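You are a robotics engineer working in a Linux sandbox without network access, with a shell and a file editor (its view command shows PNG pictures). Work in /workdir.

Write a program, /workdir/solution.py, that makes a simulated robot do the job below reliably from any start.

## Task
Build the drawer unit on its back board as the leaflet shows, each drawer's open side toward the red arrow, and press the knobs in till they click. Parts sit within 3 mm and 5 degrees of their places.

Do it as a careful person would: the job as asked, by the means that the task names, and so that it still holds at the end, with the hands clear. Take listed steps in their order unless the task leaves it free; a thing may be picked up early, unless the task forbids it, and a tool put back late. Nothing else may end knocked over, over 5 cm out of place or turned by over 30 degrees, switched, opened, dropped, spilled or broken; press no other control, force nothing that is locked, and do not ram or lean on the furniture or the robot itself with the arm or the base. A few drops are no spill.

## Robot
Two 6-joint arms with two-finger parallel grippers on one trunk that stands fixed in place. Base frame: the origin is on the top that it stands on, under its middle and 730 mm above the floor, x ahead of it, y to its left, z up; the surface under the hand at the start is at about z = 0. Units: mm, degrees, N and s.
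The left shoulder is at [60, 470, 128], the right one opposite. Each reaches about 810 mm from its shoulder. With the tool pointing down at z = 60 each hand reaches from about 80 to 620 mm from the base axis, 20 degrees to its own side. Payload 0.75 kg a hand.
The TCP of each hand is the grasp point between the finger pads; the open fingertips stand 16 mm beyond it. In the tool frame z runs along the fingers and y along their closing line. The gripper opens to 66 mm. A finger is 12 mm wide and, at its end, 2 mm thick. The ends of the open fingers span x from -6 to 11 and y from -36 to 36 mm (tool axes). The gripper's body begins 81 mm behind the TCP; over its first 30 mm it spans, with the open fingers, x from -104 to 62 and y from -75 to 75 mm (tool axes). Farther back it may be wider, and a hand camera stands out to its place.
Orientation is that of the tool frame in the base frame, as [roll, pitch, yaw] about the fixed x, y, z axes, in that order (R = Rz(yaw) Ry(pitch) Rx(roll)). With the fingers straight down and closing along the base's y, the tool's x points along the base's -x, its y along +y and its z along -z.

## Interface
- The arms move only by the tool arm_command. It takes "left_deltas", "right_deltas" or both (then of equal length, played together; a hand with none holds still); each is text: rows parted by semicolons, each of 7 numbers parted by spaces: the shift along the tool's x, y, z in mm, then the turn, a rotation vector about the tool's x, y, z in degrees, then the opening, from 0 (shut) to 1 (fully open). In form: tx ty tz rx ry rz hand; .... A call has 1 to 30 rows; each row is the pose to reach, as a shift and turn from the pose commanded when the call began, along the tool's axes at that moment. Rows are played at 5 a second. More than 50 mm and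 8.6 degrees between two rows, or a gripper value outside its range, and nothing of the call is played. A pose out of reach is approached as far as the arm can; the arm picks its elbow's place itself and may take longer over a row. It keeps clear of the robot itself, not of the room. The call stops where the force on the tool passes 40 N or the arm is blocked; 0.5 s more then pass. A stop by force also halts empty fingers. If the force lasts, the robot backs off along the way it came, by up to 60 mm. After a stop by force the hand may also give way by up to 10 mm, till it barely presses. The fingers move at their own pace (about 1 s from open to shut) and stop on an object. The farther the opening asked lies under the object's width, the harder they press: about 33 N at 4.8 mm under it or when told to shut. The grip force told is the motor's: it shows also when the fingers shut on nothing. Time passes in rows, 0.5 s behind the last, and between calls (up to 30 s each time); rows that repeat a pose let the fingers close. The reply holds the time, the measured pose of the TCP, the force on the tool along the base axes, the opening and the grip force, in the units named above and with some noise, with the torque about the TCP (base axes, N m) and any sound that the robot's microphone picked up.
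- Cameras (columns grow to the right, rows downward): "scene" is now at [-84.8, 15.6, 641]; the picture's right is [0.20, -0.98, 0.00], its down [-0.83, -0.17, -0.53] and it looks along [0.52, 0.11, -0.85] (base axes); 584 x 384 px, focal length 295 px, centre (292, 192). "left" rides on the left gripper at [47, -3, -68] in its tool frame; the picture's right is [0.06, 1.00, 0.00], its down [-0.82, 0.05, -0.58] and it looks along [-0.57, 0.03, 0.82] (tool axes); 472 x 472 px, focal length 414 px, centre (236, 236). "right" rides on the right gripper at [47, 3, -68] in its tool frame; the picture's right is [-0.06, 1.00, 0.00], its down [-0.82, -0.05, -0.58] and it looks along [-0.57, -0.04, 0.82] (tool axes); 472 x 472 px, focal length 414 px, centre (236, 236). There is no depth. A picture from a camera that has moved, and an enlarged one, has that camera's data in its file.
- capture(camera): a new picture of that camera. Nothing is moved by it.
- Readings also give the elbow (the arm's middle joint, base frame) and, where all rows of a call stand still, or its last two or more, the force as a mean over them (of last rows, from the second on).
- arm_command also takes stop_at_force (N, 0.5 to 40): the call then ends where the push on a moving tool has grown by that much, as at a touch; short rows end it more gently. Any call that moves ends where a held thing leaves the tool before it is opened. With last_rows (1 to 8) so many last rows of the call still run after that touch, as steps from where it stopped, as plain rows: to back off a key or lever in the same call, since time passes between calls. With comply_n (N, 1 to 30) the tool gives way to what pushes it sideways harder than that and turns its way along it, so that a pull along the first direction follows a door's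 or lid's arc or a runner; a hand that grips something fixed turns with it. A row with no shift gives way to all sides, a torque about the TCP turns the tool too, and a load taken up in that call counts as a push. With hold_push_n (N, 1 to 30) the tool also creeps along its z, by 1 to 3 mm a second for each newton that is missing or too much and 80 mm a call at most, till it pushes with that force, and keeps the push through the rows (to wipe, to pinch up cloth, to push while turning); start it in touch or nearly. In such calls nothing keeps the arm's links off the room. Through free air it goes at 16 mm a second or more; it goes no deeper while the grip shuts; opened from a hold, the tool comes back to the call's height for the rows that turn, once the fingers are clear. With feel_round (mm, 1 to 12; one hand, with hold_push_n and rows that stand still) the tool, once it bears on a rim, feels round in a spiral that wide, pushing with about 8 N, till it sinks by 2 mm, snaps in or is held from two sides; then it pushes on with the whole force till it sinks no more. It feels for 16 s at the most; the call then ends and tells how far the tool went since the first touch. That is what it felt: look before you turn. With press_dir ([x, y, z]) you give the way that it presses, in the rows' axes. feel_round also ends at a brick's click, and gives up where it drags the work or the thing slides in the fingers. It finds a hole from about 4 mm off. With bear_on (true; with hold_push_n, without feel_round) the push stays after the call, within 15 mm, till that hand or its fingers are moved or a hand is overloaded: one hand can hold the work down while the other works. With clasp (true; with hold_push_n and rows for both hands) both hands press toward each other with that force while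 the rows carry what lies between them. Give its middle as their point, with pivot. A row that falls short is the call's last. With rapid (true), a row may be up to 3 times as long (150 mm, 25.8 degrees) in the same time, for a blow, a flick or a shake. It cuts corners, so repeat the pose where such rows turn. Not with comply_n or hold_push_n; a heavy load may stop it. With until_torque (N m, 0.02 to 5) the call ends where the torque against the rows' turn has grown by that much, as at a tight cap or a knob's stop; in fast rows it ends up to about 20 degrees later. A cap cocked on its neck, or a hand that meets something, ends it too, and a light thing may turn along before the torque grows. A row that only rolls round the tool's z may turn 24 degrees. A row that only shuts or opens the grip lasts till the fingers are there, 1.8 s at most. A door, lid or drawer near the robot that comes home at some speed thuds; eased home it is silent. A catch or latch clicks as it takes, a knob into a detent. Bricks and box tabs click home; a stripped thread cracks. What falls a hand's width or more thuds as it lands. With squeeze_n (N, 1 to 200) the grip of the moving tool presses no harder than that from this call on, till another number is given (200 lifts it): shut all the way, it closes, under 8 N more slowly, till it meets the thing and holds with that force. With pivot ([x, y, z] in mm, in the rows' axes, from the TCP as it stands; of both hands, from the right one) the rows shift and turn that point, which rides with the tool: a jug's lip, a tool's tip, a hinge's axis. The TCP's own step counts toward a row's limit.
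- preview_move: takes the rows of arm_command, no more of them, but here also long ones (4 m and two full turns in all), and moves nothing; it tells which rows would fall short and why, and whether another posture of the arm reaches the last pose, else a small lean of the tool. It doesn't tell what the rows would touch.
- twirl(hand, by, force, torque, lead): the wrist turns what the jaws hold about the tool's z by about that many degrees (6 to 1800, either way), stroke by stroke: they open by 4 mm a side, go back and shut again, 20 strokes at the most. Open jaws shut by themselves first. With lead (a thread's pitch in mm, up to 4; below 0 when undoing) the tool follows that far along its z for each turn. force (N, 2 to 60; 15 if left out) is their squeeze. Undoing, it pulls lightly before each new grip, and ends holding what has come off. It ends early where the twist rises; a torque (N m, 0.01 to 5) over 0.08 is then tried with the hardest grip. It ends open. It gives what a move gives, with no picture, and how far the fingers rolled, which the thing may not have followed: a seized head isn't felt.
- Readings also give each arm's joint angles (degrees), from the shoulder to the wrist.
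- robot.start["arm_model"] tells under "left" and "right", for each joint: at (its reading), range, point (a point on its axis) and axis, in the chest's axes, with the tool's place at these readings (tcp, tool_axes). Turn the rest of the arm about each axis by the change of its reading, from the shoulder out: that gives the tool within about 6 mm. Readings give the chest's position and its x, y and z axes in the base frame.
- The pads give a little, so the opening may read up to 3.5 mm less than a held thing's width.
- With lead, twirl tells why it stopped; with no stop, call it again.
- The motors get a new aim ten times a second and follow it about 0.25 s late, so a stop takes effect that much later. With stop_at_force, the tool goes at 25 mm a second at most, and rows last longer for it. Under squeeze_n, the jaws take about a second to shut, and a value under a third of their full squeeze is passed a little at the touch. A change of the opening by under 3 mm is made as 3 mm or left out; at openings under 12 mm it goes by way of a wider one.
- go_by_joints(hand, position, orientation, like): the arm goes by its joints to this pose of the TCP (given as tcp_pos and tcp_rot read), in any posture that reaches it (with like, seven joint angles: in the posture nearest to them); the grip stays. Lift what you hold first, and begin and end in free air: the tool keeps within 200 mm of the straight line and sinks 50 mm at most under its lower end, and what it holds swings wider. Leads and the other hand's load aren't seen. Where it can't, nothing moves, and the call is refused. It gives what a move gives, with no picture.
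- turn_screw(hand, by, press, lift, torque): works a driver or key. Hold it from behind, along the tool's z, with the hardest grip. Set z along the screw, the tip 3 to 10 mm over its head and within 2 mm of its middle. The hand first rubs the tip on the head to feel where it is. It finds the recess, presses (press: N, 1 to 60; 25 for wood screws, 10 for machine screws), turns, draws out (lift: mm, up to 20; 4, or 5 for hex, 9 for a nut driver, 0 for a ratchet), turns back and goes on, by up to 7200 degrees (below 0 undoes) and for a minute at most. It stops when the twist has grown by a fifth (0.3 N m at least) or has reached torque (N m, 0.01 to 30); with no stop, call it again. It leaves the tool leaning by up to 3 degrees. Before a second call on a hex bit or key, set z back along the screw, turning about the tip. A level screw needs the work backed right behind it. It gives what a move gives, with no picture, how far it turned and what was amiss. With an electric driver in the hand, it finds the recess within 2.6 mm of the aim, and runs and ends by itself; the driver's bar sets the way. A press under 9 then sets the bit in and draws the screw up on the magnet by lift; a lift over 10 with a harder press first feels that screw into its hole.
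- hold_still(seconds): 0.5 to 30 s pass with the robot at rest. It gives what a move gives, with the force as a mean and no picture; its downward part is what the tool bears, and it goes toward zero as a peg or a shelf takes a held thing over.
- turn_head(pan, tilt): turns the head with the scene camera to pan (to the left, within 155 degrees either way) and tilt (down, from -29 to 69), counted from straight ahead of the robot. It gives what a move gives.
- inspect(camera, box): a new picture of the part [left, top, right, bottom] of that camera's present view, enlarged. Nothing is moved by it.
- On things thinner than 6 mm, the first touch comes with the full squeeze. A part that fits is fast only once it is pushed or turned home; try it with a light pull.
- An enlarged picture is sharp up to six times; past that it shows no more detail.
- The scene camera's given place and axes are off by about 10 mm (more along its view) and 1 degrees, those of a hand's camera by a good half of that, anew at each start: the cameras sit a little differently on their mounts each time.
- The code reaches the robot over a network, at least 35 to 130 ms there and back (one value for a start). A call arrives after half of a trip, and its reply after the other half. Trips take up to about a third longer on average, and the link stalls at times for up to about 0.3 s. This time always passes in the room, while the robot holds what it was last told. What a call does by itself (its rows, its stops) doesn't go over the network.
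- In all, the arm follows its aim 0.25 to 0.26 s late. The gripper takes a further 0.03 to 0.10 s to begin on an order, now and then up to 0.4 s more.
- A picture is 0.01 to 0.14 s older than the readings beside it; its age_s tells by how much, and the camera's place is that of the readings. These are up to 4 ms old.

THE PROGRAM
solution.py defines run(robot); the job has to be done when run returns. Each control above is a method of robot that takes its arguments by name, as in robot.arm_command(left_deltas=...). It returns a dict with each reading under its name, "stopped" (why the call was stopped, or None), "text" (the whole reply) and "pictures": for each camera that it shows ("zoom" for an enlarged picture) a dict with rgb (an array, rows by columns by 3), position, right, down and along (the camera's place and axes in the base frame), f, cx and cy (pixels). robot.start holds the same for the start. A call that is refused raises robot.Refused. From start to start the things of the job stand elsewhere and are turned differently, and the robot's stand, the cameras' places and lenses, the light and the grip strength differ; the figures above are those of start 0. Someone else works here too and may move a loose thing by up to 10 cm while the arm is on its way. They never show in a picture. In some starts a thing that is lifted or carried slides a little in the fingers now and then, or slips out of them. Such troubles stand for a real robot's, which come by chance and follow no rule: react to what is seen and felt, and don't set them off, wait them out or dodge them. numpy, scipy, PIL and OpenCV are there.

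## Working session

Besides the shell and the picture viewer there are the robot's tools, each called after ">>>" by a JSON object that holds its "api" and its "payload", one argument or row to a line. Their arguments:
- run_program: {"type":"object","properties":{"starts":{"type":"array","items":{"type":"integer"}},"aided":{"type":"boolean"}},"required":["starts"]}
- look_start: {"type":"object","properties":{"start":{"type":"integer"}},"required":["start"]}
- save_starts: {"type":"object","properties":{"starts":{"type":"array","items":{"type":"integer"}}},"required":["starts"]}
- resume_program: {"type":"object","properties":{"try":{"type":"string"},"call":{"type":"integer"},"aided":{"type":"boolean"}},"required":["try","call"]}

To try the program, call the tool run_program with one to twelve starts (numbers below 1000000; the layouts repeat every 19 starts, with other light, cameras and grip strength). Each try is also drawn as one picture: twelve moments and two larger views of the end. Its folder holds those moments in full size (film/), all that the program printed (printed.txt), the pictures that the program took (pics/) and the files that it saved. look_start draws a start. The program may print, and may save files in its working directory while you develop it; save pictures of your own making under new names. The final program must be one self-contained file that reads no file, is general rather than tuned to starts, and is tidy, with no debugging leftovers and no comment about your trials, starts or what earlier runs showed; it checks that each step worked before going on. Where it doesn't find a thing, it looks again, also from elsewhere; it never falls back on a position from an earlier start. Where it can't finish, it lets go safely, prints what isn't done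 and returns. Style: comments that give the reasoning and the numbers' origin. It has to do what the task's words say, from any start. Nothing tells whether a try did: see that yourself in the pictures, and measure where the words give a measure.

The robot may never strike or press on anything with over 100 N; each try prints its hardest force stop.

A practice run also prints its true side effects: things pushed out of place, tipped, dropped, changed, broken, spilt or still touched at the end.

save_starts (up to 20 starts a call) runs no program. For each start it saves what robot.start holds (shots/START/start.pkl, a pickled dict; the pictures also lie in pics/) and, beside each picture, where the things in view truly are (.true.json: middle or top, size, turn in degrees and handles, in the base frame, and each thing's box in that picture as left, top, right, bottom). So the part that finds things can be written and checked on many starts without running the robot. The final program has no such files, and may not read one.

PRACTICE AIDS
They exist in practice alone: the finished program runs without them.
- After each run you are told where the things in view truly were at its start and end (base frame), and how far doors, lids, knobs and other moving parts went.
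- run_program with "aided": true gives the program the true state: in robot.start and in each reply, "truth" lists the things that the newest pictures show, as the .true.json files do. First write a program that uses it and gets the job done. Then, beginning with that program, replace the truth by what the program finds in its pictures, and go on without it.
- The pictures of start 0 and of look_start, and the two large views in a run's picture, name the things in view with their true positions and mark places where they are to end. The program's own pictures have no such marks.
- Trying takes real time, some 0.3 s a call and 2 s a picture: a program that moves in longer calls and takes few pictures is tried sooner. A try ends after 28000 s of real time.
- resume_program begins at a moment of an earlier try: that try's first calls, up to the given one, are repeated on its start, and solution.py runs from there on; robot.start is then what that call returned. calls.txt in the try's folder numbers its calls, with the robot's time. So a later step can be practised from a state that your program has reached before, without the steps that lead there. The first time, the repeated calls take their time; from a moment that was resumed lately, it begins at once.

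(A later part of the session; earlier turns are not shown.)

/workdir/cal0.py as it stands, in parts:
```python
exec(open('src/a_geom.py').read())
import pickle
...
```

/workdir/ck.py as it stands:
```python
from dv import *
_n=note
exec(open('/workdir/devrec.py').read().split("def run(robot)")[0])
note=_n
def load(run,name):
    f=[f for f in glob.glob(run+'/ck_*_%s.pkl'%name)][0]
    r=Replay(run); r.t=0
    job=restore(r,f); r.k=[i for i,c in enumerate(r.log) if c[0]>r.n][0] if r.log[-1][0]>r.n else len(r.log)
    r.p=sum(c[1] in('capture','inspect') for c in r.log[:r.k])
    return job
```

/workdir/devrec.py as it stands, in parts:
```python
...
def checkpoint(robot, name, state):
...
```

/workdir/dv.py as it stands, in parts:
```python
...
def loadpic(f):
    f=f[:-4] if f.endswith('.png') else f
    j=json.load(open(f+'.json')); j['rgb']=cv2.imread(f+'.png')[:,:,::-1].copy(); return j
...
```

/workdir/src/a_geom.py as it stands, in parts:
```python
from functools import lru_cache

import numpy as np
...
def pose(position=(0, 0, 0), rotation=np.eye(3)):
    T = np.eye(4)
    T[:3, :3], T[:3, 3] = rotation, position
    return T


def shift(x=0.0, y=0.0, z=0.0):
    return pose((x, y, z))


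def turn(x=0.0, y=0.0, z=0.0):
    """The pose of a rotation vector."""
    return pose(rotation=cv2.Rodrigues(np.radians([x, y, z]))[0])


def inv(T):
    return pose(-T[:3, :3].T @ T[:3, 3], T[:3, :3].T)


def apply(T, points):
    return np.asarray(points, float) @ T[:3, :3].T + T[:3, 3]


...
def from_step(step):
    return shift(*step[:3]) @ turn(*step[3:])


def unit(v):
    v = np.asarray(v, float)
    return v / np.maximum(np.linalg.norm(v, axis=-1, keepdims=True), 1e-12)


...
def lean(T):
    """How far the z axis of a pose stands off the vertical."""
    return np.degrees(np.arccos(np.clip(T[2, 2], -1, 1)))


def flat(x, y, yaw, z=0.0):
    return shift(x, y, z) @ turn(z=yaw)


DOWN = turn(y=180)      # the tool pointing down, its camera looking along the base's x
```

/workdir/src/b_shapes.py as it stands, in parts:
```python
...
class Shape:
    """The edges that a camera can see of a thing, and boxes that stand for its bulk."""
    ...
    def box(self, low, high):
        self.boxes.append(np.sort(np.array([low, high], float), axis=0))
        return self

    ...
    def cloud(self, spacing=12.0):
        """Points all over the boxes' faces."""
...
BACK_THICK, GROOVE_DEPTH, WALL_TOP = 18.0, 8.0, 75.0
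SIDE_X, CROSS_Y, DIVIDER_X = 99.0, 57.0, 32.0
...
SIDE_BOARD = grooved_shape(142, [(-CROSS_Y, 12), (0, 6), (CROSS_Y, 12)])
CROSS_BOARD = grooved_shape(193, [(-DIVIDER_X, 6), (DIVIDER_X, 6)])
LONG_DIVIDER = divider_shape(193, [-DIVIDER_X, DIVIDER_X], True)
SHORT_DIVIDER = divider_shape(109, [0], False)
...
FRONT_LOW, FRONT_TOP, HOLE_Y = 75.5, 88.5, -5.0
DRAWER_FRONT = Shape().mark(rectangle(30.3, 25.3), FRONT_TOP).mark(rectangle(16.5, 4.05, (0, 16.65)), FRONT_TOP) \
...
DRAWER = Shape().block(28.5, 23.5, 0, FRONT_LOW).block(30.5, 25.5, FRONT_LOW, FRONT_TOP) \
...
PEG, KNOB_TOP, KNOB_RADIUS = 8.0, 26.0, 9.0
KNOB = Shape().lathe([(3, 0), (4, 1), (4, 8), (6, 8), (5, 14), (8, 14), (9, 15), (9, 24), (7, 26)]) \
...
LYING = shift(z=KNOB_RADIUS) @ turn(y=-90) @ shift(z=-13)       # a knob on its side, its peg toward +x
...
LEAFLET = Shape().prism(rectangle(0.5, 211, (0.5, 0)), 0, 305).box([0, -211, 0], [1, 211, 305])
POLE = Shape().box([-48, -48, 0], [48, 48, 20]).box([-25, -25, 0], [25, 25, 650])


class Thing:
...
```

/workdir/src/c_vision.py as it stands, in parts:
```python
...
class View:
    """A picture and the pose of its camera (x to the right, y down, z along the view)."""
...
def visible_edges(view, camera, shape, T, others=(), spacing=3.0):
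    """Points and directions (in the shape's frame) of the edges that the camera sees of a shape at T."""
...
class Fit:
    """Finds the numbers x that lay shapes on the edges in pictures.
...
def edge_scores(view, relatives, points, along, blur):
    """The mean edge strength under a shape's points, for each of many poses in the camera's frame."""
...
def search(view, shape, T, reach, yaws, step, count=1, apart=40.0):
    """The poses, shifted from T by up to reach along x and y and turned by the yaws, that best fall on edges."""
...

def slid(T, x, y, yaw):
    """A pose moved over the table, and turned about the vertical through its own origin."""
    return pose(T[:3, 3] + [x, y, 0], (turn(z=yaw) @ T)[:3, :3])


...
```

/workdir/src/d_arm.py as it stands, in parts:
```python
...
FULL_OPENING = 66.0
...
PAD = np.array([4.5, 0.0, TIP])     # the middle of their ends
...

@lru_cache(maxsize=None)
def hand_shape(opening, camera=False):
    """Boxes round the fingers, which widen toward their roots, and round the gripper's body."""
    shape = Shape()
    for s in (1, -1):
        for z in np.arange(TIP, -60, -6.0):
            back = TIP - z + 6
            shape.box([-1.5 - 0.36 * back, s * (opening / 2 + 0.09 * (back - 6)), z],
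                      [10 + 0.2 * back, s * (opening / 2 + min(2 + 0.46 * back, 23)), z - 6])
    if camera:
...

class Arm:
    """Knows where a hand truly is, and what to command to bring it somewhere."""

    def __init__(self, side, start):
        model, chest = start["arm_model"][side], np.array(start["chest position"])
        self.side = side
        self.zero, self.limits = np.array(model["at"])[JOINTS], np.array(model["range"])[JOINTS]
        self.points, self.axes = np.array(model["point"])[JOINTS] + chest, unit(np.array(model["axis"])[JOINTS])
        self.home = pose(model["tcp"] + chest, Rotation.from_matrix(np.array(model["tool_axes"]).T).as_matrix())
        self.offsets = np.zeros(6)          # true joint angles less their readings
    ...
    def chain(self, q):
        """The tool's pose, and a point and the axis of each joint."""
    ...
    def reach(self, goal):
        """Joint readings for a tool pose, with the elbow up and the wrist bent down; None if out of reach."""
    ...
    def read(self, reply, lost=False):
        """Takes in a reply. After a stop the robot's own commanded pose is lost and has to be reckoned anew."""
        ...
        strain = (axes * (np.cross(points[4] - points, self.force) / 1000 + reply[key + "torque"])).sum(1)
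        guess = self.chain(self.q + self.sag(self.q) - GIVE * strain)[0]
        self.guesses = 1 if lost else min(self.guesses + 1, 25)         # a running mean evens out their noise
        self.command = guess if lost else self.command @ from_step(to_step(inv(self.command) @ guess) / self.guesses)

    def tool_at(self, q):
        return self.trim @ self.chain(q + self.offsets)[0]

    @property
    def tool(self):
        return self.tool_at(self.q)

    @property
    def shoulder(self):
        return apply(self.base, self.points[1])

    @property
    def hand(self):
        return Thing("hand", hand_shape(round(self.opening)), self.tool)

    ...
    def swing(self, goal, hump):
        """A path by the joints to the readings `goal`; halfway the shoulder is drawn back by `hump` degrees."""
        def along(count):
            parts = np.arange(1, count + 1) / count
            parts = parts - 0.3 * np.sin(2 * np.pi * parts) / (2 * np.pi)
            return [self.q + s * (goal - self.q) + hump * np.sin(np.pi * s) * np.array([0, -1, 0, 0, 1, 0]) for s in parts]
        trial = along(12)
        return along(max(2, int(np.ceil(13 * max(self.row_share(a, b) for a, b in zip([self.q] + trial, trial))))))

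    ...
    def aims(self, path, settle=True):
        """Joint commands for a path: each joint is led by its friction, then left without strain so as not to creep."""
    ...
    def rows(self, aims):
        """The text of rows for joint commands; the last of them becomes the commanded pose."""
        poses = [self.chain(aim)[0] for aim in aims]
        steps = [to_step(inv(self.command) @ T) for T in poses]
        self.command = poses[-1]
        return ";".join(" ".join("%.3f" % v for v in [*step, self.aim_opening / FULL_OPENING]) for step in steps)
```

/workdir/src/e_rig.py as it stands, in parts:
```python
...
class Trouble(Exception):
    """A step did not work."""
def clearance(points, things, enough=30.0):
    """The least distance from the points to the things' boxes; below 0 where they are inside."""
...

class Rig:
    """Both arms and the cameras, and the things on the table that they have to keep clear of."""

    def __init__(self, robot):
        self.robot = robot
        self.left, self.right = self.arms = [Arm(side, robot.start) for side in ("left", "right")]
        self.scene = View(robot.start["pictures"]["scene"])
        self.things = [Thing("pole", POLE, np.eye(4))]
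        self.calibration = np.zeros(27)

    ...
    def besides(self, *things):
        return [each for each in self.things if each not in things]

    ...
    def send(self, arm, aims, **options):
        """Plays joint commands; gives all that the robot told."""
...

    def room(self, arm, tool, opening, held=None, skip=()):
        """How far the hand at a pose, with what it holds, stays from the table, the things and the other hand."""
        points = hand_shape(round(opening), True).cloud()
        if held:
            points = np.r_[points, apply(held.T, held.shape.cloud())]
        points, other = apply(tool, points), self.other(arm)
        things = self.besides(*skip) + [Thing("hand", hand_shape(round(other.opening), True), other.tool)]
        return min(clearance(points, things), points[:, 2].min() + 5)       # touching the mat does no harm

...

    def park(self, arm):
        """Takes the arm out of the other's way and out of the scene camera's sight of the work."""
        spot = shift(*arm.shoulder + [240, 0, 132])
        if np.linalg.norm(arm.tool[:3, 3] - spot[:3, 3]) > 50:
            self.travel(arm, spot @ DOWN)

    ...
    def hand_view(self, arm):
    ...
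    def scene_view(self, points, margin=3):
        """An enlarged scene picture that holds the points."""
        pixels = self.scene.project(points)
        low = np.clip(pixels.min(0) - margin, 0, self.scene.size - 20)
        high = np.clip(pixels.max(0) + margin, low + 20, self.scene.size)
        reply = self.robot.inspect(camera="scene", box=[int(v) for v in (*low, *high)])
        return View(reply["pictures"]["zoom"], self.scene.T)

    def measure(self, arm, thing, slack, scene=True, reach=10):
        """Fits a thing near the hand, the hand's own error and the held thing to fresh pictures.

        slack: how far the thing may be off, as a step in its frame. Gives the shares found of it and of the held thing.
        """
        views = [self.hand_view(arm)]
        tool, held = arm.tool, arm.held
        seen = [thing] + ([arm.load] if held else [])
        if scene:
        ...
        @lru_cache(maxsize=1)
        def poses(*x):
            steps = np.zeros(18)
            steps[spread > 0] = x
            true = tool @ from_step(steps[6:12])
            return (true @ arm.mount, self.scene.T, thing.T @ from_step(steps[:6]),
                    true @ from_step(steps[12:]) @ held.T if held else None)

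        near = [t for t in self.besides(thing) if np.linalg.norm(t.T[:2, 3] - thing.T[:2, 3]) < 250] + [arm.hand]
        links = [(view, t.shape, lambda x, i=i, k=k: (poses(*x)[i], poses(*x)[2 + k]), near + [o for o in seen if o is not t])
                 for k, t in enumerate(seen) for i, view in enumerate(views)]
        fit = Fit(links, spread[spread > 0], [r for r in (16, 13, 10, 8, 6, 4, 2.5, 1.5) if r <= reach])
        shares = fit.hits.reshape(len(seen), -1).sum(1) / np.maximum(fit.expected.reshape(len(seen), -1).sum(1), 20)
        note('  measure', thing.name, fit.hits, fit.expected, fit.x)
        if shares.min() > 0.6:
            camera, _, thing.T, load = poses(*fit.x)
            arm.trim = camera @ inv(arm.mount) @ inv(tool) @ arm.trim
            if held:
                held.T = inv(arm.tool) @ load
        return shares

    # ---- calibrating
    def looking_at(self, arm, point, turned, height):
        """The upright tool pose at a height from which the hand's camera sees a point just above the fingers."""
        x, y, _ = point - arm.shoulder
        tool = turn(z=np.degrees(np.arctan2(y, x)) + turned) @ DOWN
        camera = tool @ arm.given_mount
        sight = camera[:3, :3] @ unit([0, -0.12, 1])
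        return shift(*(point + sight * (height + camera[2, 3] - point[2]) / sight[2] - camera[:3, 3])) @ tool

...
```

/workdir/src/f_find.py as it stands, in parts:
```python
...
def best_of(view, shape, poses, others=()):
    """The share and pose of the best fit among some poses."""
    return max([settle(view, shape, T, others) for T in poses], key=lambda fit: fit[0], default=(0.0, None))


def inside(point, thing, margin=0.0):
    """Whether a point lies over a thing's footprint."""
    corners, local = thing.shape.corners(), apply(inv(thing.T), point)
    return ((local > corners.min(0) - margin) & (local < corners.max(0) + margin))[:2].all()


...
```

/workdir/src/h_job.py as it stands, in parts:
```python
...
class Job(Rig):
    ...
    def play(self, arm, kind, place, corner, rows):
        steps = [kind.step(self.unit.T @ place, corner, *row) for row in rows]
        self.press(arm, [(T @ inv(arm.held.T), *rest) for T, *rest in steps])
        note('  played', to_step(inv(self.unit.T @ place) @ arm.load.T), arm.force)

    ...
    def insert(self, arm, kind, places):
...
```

View /workdir/tmp/a.png

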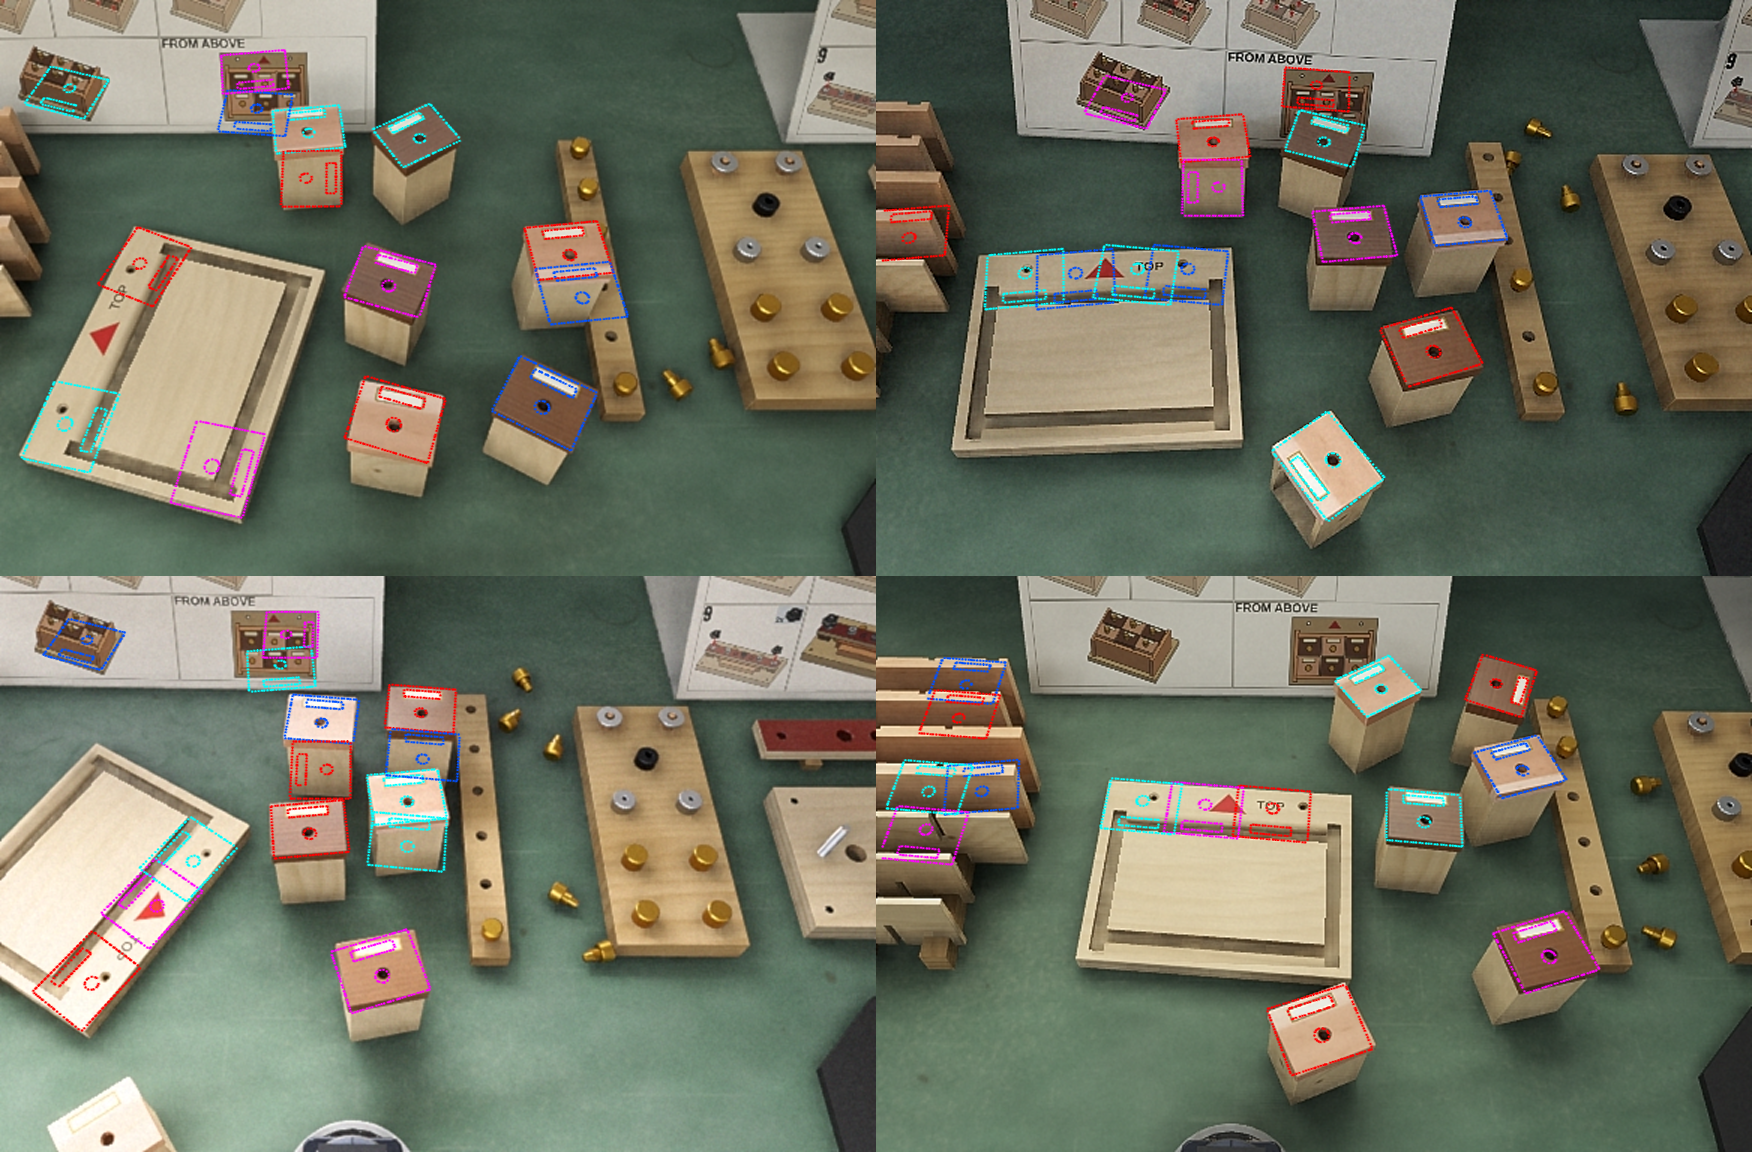

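```bash
cd /workdir && cat > t.py <<'EOF'
from ck import *
for s in (0,12):
    run='runs/015_start%d'%s
    job=load(run,'ready')
    f=[f for f in sorted(glob.glob(run+'/pics/*_zoom.png'))][4]
    view=View(loadpic(f),job.scene.T)
    others=[t for t in job.things if t.name!='drawer']
    drawers = []
    for T in search(view, DRAWER_FRONT, shift(300,-50), (300,330), np.arange(0, 360, 12), 4, count=14):
        print(T[:2,3],[t.name for t in others+drawers if inside(T[:3,3],t)])
        if not any(inside(T[:3, 3], thing) for thing in others + drawers):
            share, T = best_of(view, DRAWER_FRONT, [T, T @ turn(z=180)])
            if share > 0.6:
                drawers.append(Thing("drawer", DRAWER, T))
    for d in drawers:
        rest = others + [each for each in drawers if each is not d]
        print(d.T[:2,3],best_of(view, DRAWER, [d.T, d.T @ turn(z=180)], rest)[0],best_of(view, DRAWER, [d.T, d.T @ turn(z=180)], others)[0])
    print([(t.name,t.T[:3,3]) for t in others])
EOF
python3 t.py
```

```text
[ 288. -184.] []
[412. -68.] []
[ 156. -148.] []
[260. -40.] []
[144. -40.] []
[420.  28.] []
[440.  76.] []
[492.  80.] []
[276. 156.] ['unit']
[468. 252.] []
[ 248. -188.] []
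[108.  84.] ['unit']
[364.  24.] []
[140. 192.] ['unit']
[ 287.78 -183.81] 0.0 0.0
[411.67 -67.47] 0.0 0.0
[ 157.36 -149.57] 1.0 1.0
[261.28 -38.77] 0.0 0.0
[142.8  -40.12] 0.0 0.0
[422.12  29.95] 0.0 0.0
[('pole', array([-14.61, -13.4 ,   0.  ])), ('unit', array([226.4 , 122.28,  18.  ])), ('short divider', array([197.09, 370.45,   8.  ])), ('short divider', array([238.08, 370.23,   8.  ])), ('long divider', array([279.08, 370.02,   8.  ])), ('cross board', array([320.08, 369.8 ,   8.  ])), ('cross board', array([361.08, 369.58,   8.  ])), ('side board', array([402.08, 369.37,   8.  ])), ('side board', array([443.08, 369.15,   8.  ])), ('leaflet', array([498.22, 174.43,   0.  ])), ('tray', array([ 315.76, -390.36,    0.  ])), ('strip', array([ 321.73, -230.3 ,    0.  ]))]
[288.  28.] []
[320. -52.] []
[404.  20.] []
[164. -28.] []
[416. -68.] []
[464.  60.] []
[364. -68.] []
[220. 148.] []
[156. 188.] []
[260. 124.] []
[496. 248.] []
[508.  52.] []
[348.  20.] []
[276. -52.] []
[289.64  29.74] 0.0 0.0
[319.45 -53.22] 0.0 0.0
[405.18  22.06] 0.0 0.0
[166.35 -29.07] 0.0 0.0
[414.76 -68.96] 0.0 0.0
[463.55  57.54] 0.0 0.0
[510.25  53.36] 0.0 0.0
[('pole', array([13.64, -8.1 ,  0.  ])), ('unit', array([293.06, 237.29,  18.  ])), ('short divider', array([225.32, 475.29,   8.  ])), ('short divider', array([266.32, 475.1 ,   8.  ])), ('long divider', array([307.32, 474.92,   8.  ])), ('cross board', array([348.32, 474.74,   8.  ])), ('cross board', array([389.32, 474.56,   8.  ])), ('side board', array([430.32, 474.38,   8.  ])), ('side board', array([471.32, 474.2 ,   8.  ])), ('leaflet', array([518.35, 174.47,   0.  ])), ('tray', array([ 344.74, -284.92,    0.  ])), ('strip', array([ 350.91, -124.81,    0.  ]))]
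```

```bash
cd /workdir && cp -r src tmp/src_c3
python3 - <<'EOF'
import re
def sub(path,a,b,count=1):
    s=open(path).read(); assert a in s,(path,a); open(path,'w').write(s.replace(a,b,count))
sub('src/a_geom.py','from functools import lru_cache\n','from collections import namedtuple\nfrom functools import lru_cache\n')
sub('src/b_shapes.py','POLE = Shape().box([-48, -48, 0], [48, 48, 20]).box([-25, -25, 0], [25, 25, 650])',
'''POLE = Shape().box([-48, -48, 0], [48, 48, 20])
for z in range(0, 400, 80):         # it leans back to the head's axis, 160 mm behind its foot
    POLE.box([-45 - 0.27 * z, -25, z], [25 - 0.27 * z, 25, z + 80])''')
# arm: links, swing
sub('src/d_arm.py','''class Arm:
''','''LINK = Shape().box([-34, -34, 0], [34, 34, 300])        # the upper arm and the forearm, with their motors


class Arm:
''')
sub('src/d_arm.py','''    @property
    def hand(self):
        return Thing("hand", hand_shape(round(self.opening)), self.tool)
''','''    def body(self, q, opening, camera=True):
        """The hand, the forearm and the upper arm at some joint readings."""
        T, points, axes = self.chain(q + self.offsets)
        parts = [Thing("hand", hand_shape(round(opening), camera), self.trim @ T)]
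        for start, end in ((points[4], points[2]), (points[2], points[1])):
            along = unit(end - start)
            parts.append(Thing("link", LINK, self.trim @ pose(start, np.c_[np.cross(axes[2], along), axes[2], along])))
        return parts

    @property
    def blinds(self):
        """What of the arm may be in a camera's way."""
        return self.body(self.q, self.opening, camera=False)
''')
sub('src/d_arm.py','''        """A path by the joints to the readings `goal`; halfway the shoulder is drawn back by `hump` degrees."""
        def along(count):
            parts = np.arange(1, count + 1) / count
            parts = parts - 0.3 * np.sin(2 * np.pi * parts) / (2 * np.pi)
            return [self.q + s * (goal - self.q) + hump * np.sin(np.pi * s) * np.array([0, -1, 0, 0, 1, 0]) for s in parts]
''','''        """A path by the joints to the readings `goal`; it begins and ends with the shoulder's lift by `hump` degrees."""
        def along(count):
            parts = np.arange(1, count + 1) / count
            ways, lifts = (parts - ease * np.sin(2 * np.pi * parts) / (2 * np.pi) for ease in (0.7 if hump else 0.3, 0.3))
            return [self.q + way * (goal - self.q) + hump * np.sin(np.pi * lift) * np.array([0, -1, 0, 0, 1, 0])
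                    for way, lift in zip(ways, lifts)]
''')
s=open('src/e_rig.py').read()
a=s.index('    def room('); b=s.index('    def park(')
s=s[:a]+'''    def room(self, arm, q, opening, held=None):
        """How far the arm at some readings, with what it holds, stays from the table, the things and the other hand."""
        hand, forearm, _ = arm.body(q, opening)
        points = [apply(hand.T, hand.shape.cloud()), apply(forearm.T, LINK.cloud(18))]
        if held:
            points.append(apply(hand.T @ held.T, held.shape.cloud()))
        points, other = np.concatenate(points), self.other(arm)
        return min(clearance(points, self.things + other.body(other.q, other.opening)[:1]),
                   points[:, 2].min() + 5)          # touching the mat does no harm

    def travel(self, arm, goal, settle=True):
        """Swings the arm to a pose in free air, as high over the things between as it has to."""
        def room(q):
            return self.room(arm, q, max(arm.opening, arm.aim_opening * (not arm.held)), arm.held)

        arm.trim = arm.base
        q = arm.reach(goal)
        if q is not None:
            ends = room(arm.q) - 2, room(q) - 2
            for margin, hump in ((m, h) for m in (25, 10) for h in (0, 3, 6, 10, 15, 22, 30)):
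                path = arm.swing(q, hump)
                path = [arm.q] + [each for a, b in zip([arm.q] + path, path) for each in ((a + b) / 2, b)]
                # The margin asked for grows by 3 mm a half row from what there is at either end.
                if all(room(each) > min(margin, ends[0] + 3 * k - 6, ends[1] + 3 * (len(path) - k) - 9)
                       for k, each in enumerate(path)):
                    self.send(arm, arm.aims(path[2::2], settle))
                    return
        raise Trouble("the %s arm has no free way" % arm.side)

'''+s[b:]
a=s.index('    def measure('); b=s.index('    # ---- calibrating')
s=s[:a]+'''    def measure(self, arm, loose=(), scene=True, trials=()):
        """Fits things near the hand, the held thing and the hand's own error to fresh pictures; gives if all were found.

        loose: pairs of a thing and how far it may be off, as a step in its frame.
        trials: other poses to try for the last of them. A held thing is tried as if it had slid between the pads.
        """
        views = [self.hand_view(arm)]
        things, slacks = [thing for thing, _ in loose], [slack for _, slack in loose]
        pad = arm.tool @ shift(*PAD - [0, 0, 6])
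        if arm.held:
            size = np.ptp(arm.held.shape.corners(), axis=0).max()
            things.append(arm.load)
            slacks.append((2, 0.5, 2, 0.7, max(1.5, 130 / size), 0.7))      # between the pads a thing slides and swivels
            trials = pad @ slides(min(2.5, size / 26)) @ inv(pad) @ arm.load.T
        if scene:
            views.append(self.scene_view(np.concatenate([apply(t.T, t.shape.corners()) for t in things]), margin=8))
        blinds = [t for t in self.besides(*things) if t.name != "leaflet"
                  and np.linalg.norm(t.T[:2, 3] - things[0].T[:2, 3]) < 250] + arm.blinds
        # The calibration leaves about 1 mm and a quarter degree.
        spread = np.r_[1.2, 1.2, 1.2, 0.25, 0.25, 0.25, np.ravel(slacks)]

        def attempt(last, reaches):
            starts = [Thing(t.name, t.shape, T) for t, T in zip(things, [t.T for t in things[:-1]] + [last])]

            @lru_cache(maxsize=1)
            def poses(*x):
                steps = np.zeros(len(spread))
                steps[spread > 0] = x
                error, *steps = [from_step(step) for step in steps.reshape(-1, 6)]
                found = [t.T @ step for t, step in zip(starts, steps)]
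                if arm.held:
                    found[-1] = pad @ error @ steps[-1] @ inv(pad) @ last
                return [pad @ error @ inv(pad) @ views[0].T, self.scene.T] + found

            fit = Fit([(view, t.shape, lambda x, i=i, k=k: (poses(*x)[i], poses(*x)[2 + k]),
                        blinds + [o for o in starts if o is not t])
                       for k, t in enumerate(starts) for i, view in enumerate(views)], spread[spread > 0], reaches)
            note('  measure', [t.name for t in things], fit.hits, fit.expected, fit.x)
            hits, expected = (counts.reshape(len(things), -1).sum(1) for counts in (fit.hits, fit.expected))
            return hits / np.maximum(expected, 20), poses(*fit.x)

        results = [attempt(things[-1].T, (10, 8, 6, 4, 2.5, 1.5))]
        if results[0][0][-1] < 0.75 and len(trials):
            results += [attempt(T, (8, 6, 4, 2.5, 1.5)) for T in likeliest(views, things[-1], trials, blinds + things[:-1])]
        shares, (camera, _, *found) = max(results, key=lambda result: result[0][-1])
        if shares.min() < 0.55:
            return False
        arm.trim = camera @ inv(views[0].T) @ arm.trim
        for thing, T in zip(things, found):
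            thing.T = T
        if arm.held:
            arm.held.T = inv(arm.tool) @ found[-1]
        return True

'''+s[b:]
s=s.replace('[arm.hand]','arm.blinds')
s=s.replace('''class Rig:
''','''@lru_cache(maxsize=None)
def slides(step):
    """Ways in which a thing can move between the pads: along the tool's x and z, and round its y."""
    return np.array([shift(x * step, 0, z * step) @ turn(y=angle)
                     for x in range(-8, 9) for z in range(-6, 13) for angle in range(-27, 28, 3)])


class Rig:
''')
open('src/e_rig.py','w').write(s)
sub('src/c_vision.py','''def slid(T''','''def likeliest(views, thing, poses, others, count=4):
    """Those of many poses near a thing's own that best fall on edges in the views, and that differ by 5 mm or more."""
    poses, scores, found = np.asarray(poses), np.zeros(len(poses)), []
    for view in views:
        points, along = visible_edges(view, view.T, thing.shape, thing.T, others, 6)
        if len(points) > 10:
            sparse = slice(None, None, 1 + len(points) // 150)
            score = edge_scores(view, inv(view.T) @ poses, points[sparse], along[sparse], 4.0)
            scores += (score - score.mean()) / (score.std() + 1e-9)
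    corners = poses[:, :3] @ np.insert(thing.shape.corners(), 3, 1, axis=1).T
    while len(found) < count and scores.max() > -np.inf:
        found.append(poses[scores.argmax()])
        scores[abs(corners - corners[scores.argmax()]).max((1, 2)) < 5] = -np.inf
    return found


def slid(T''')
EOF
cat > src/g_kinds.py <<'EOF'


# ---------------------------------------------------------------- how each kind of part is held and put in
Grip = namedtuple("Grip", "cost T width opening")       # T: the tool in the part's frame


def grips(point, depth, width, gap, tilts, flips=(0, 180), cost=0.0):
    """Grips across a part's y, the fingertips `depth` beyond a point and open by `gap` on each side.

    Leaning the hand lengthens the arm's reach, but takes room: each degree off the first tilt has a cost.
    """
    return [Grip(cost + 0.4 * abs(tilt - tilts[0]),
                 shift(*point) @ turn(y=tilt) @ turn(z=flip) @ DOWN @ shift(*[0, 0, depth] - PAD),
                 width, min(width + 2 * gap, FULL_OPENING)) for tilt in tilts for flip in flips]


TILTS = (0, 10, -10, 20, -20, 30, -30, 40, -40)


def board_grips(thickness, top, offsets):
    return [grip for x in offsets
            for grip in grips((x, 0, top - 28), 0, thickness, 7, TILTS, cost=0.3 * (abs(x) - abs(offsets[0])))]


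# A knob that is held at 45 degrees to its axis can be taken lying and put in standing; the hand's camera is then on
# the side of the head, since the other side of the hand is too bulky to go near the table. The grips across it serve
# only to fetch a knob from a tight spot: by the head, by the peg, or end to end.
KNOB_GRIPS = grips((0, 0, 20), 4.5, 18, 6, (45, 40, 50, 30, 15), (0,)) \
    + [grip for gap in (6, 2.5) for point, width, flips, cost in (((0, 0, 20), 18, (0, 180), 0), ((0, 0, 2), 8, (0, 180), 8),
                                                                  ((0, 0, 13), KNOB_TOP, (90, -90), 6))
       for grip in grips(point, 5, width, gap, (90, 75, 105), flips, cost + 2 * (6 - gap))]


class Kind:
    """A kind of part that goes straight down into a slot, cell or hole with half a millimetre of play.

    The arm is good to about 1 mm only. So the part is leant until one lower corner leads, that corner is dipped
    well inside the opening and drawn against its walls, and the part is righted about it while the walls guide it.
    An entry is a list of phases, with a fresh look after each, and a phase is a list of rows. A row is: that corner's
    shift along and across the part (from its place, outward) and its height over the rim; the roll and pitch; how far
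    the other end trails across; the push along, across and up in N; where the push acts (1 at the corner, -1 at the
    other end); and the rows of time that the step takes.

    rim, stops: the heights over its seat at which the part enters, and to which it is lowered in turn.
    """

    def __init__(self, name, shape, half, rim, entry, stops, grips, sides=(1, -1), rest=np.eye(4)):
        self.name, self.shape, self.half, self.rim, self.entry, self.stops = name, shape, half, rim, entry, stops
        self.corners = [np.array([i * half[0], j * half[1], 0]) for i in (1, -1) for j in sides]
        self.grips = sorted(grips, key=lambda grip: grip.cost)
        self.rest = rest                # how it is set down on the table

    def step(self, target, corner, along, across, up, roll=0, pitch=0, trail=0, push=(0, 0, 0), where=0, rows=1):
        """The part's pose for an entry row, with the push, its point and the rows."""
        i, j = np.sign(corner[:2])
        T = target @ shift(*(corner + [i * along, j * across, self.rim + up])) \
            @ turn(z=i * j * np.degrees(trail / (2 * self.half[0]))) @ turn(y=i * pitch) @ turn(x=-j * roll) @ shift(*-corner)
        return T, target[:3, :3] @ (np.array(push) * [i, j, 1]), apply(T, corner * [where, 1, 1]), rows

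    def level(self, height, push=(0, 0, -1), rows=1):
        """The row that holds the part straight over its seat."""
        return 0, 0, height - self.rim, 0, 0, 0, push, 0, rows

    def alike(self, T):
        """The poses that look the same as T. A lying knob may be gripped aslant, to keep one finger off a wall."""
        if self.shape is not KNOB:
            return [T]
        if lean(T) < 45:
            return [T @ turn(z=spin) for spin in range(0, 360, 30)]
        upward = T @ turn(z=np.degrees(np.arctan2(T[2, 1], T[2, 0])))
        return [upward @ turn(z=spin) for spin in (0, 20, -20)]


# Rolled by 12 degrees, a 12 mm board wedges 3.6 mm deep in its groove, with both lower edges under the rim.
GROOVE_ENTRY = [[(-5, -4.5, 5, 12, 4, 0, (0, 0, 0), 1, 3),
                 (-5, -4, -1.5, 12, 4, 0, (0, 0, -1), 1, 3),
                 (-4, 0, -3, 10, 4, 0, (0, 1.2, -2), 1, 3),
                 (-3, 0, -4, 0, 4, 0, (0, 1.2, -2), 1, 5),
                 (0, 0, -4, 0, 3.5, 0, (1, 1.2, -2), 1, 3),
                 (0, 0, -5, 0, 0, 0, (1, 0.8, -2), 1, 5),
                 (0, 0, -8, 0, 0, 0, (0.3, 0, -3), 0, 3),
                 (0, 0, -8, 0, 0, 0, (0, 0, -3), 0, 2)]]


def notch_entry(half, roll, pitch, out, push):
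    """Into two notches, one end after the other; between them the leading end goes `out` and presses by `push`.

    The first touch swivels a long board between the pads, so it is looked at again before the other end goes down.
    """
    aside = 0.75 * half + 0.3
    return [[(-1.8, -aside, 5, roll, pitch, 0, (0, 0, 0), 1, 3),
             (-1.8, -aside, -1.5, roll, pitch, 0, (0, 0, -0.7), 1, 3),
             (-1.8, 0, -2.7, roll, pitch, 0, (0, 1, -1), 1, 4)],
            [(out, 0, -2.7, roll, pitch * 0.6, aside * 0.7, (push, 0.7, -0.7), 1, 3),
             (out, 0, -2.7, roll, 0.3, aside * 0.7, (push, 0.7, -1), 0.3, 3),
             (out, 0, -2.7, roll, -0.2, 0, (push, 1.3, -1.5), -0.3, 3),
             (out, 0, -4, 0, 0, 0, (push, 1, -1.5), 0, 6),
             (0, 0, -7, 0, 0, 0, (0, 0, -1), 0, 3)]]


CELL_ENTRY = [[(-2.5, -2.5, 5, 7, 6, 0, (0, 0, 0), 1, 3),
               (-2.5, -2.5, -3, 7, 6, 0, (0, 0, -0.5), 1, 3),
               (0, 0, -5, 7, 6, 0, (0.8, 0.8, -1), 1, 4),
               (0, 0, -6, 0, 0, 0, (0.7, 0.7, -1.5), 1, 5),
               (0.5, 0.5, -9, 0, 0, 0, (0, 0, -1), 0, 3)]]

# A hole is countersunk, so a peg finds it by itself from 2 mm off; it is drawn round a small circle to find it from more.
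HOLE_ENTRY = [[(0, 0, 3, 0, 0, 0, (0, 0, 0), 0, 3), (0, 0, -2, 0, 0, 0, (0, 0, -1), 0, 3)]
              + [(0, 0, -3, 0, 0, 0, (x, y, -1.5), 0, 1) for x, y in ((1, 0), (0, 1), (-1, 0), (0, -1), (1, 0))]
              + [(0, 0, -5, 0, 0, 0, (0, 0, -3), 0, 4)]]

# A side board leans outward at a touch, so what goes between the two is shifted by a third of a notch's depth;
# the cross boards stand fast. These lead with their inner edge, since a push outward would tip a side board.
SIDES = Kind("side board", SIDE_BOARD, (71, 6), GROOVE_DEPTH, GROOVE_ENTRY, [0], board_grips(12, 83, (0, 20, -20, 40, -40)))
CROSSES = Kind("cross board", CROSS_BOARD, (96.5, 6), 83, notch_entry(6, 12, 3, 1.2, 0), [40, 0],
               board_grips(12, 83, (0, 20, -20)), sides=(1,))
LONGS = Kind("long divider", LONG_DIVIDER, (96.5, 3), WALL_TOP, notch_entry(3, 15, 3, 1.2, 0), [40, 0], board_grips(6, 75, (0,)))
SHORTS = Kind("short divider", SHORT_DIVIDER, (54.5, 3), WALL_TOP, notch_entry(3, 15, 5, 0, 1), [28, 0],
              board_grips(6, 75, (26, -26)))
# A drawer is let go while the fingers are still clear of its neighbours' fronts, and slides down by itself.
DRAWERS = Kind("drawer", DRAWER, (28.5, 23.5), WALL_TOP, CELL_ENTRY, [22], grips((0, 0, FRONT_TOP - 14), 0, 51, 7.5, TILTS))
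KNOBS = Kind("knob", KNOB, (3, 3), PEG, HOLE_ENTRY, [], KNOB_GRIPS, sides=(1,), rest=LYING)

# The leaflet's steps 2 to 7. Each place comes with all the ways round in which a part may take it.
Step = namedtuple("Step", "kind places colour", defaults=[None])
CELLS = [("dark" if (column + row) % 2 == 0 else "pale", shift(64 * (column - 1), 27 - 54 * row))
         for row in (0, 1) for column in (0, 1, 2)]
STEPS = [Step(SIDES, [flat(s * SIDE_X, 0, 90 * s, -GROOVE_DEPTH)]) for s in (1, -1)] \
    + [Step(CROSSES, [flat(0, s * CROSS_Y, 90 + 90 * s, -GROOVE_DEPTH)]) for s in (1, -1)] \
    + [Step(LONGS, [flat(0, 0, yaw) for yaw in (0, 180)])] \
    + [Step(SHORTS, [flat(s * DIVIDER_X, 0, yaw) for yaw in (90, -90)]) for s in (1, -1)] \
    + [Step(DRAWERS, [cell], colour) for colour, cell in CELLS] \
    + [Step(KNOBS, KNOBS.alike(cell @ shift(0, HOLE_Y, FRONT_TOP - PEG))) for _, cell in CELLS]
EOF
```

```text
(no output)
```

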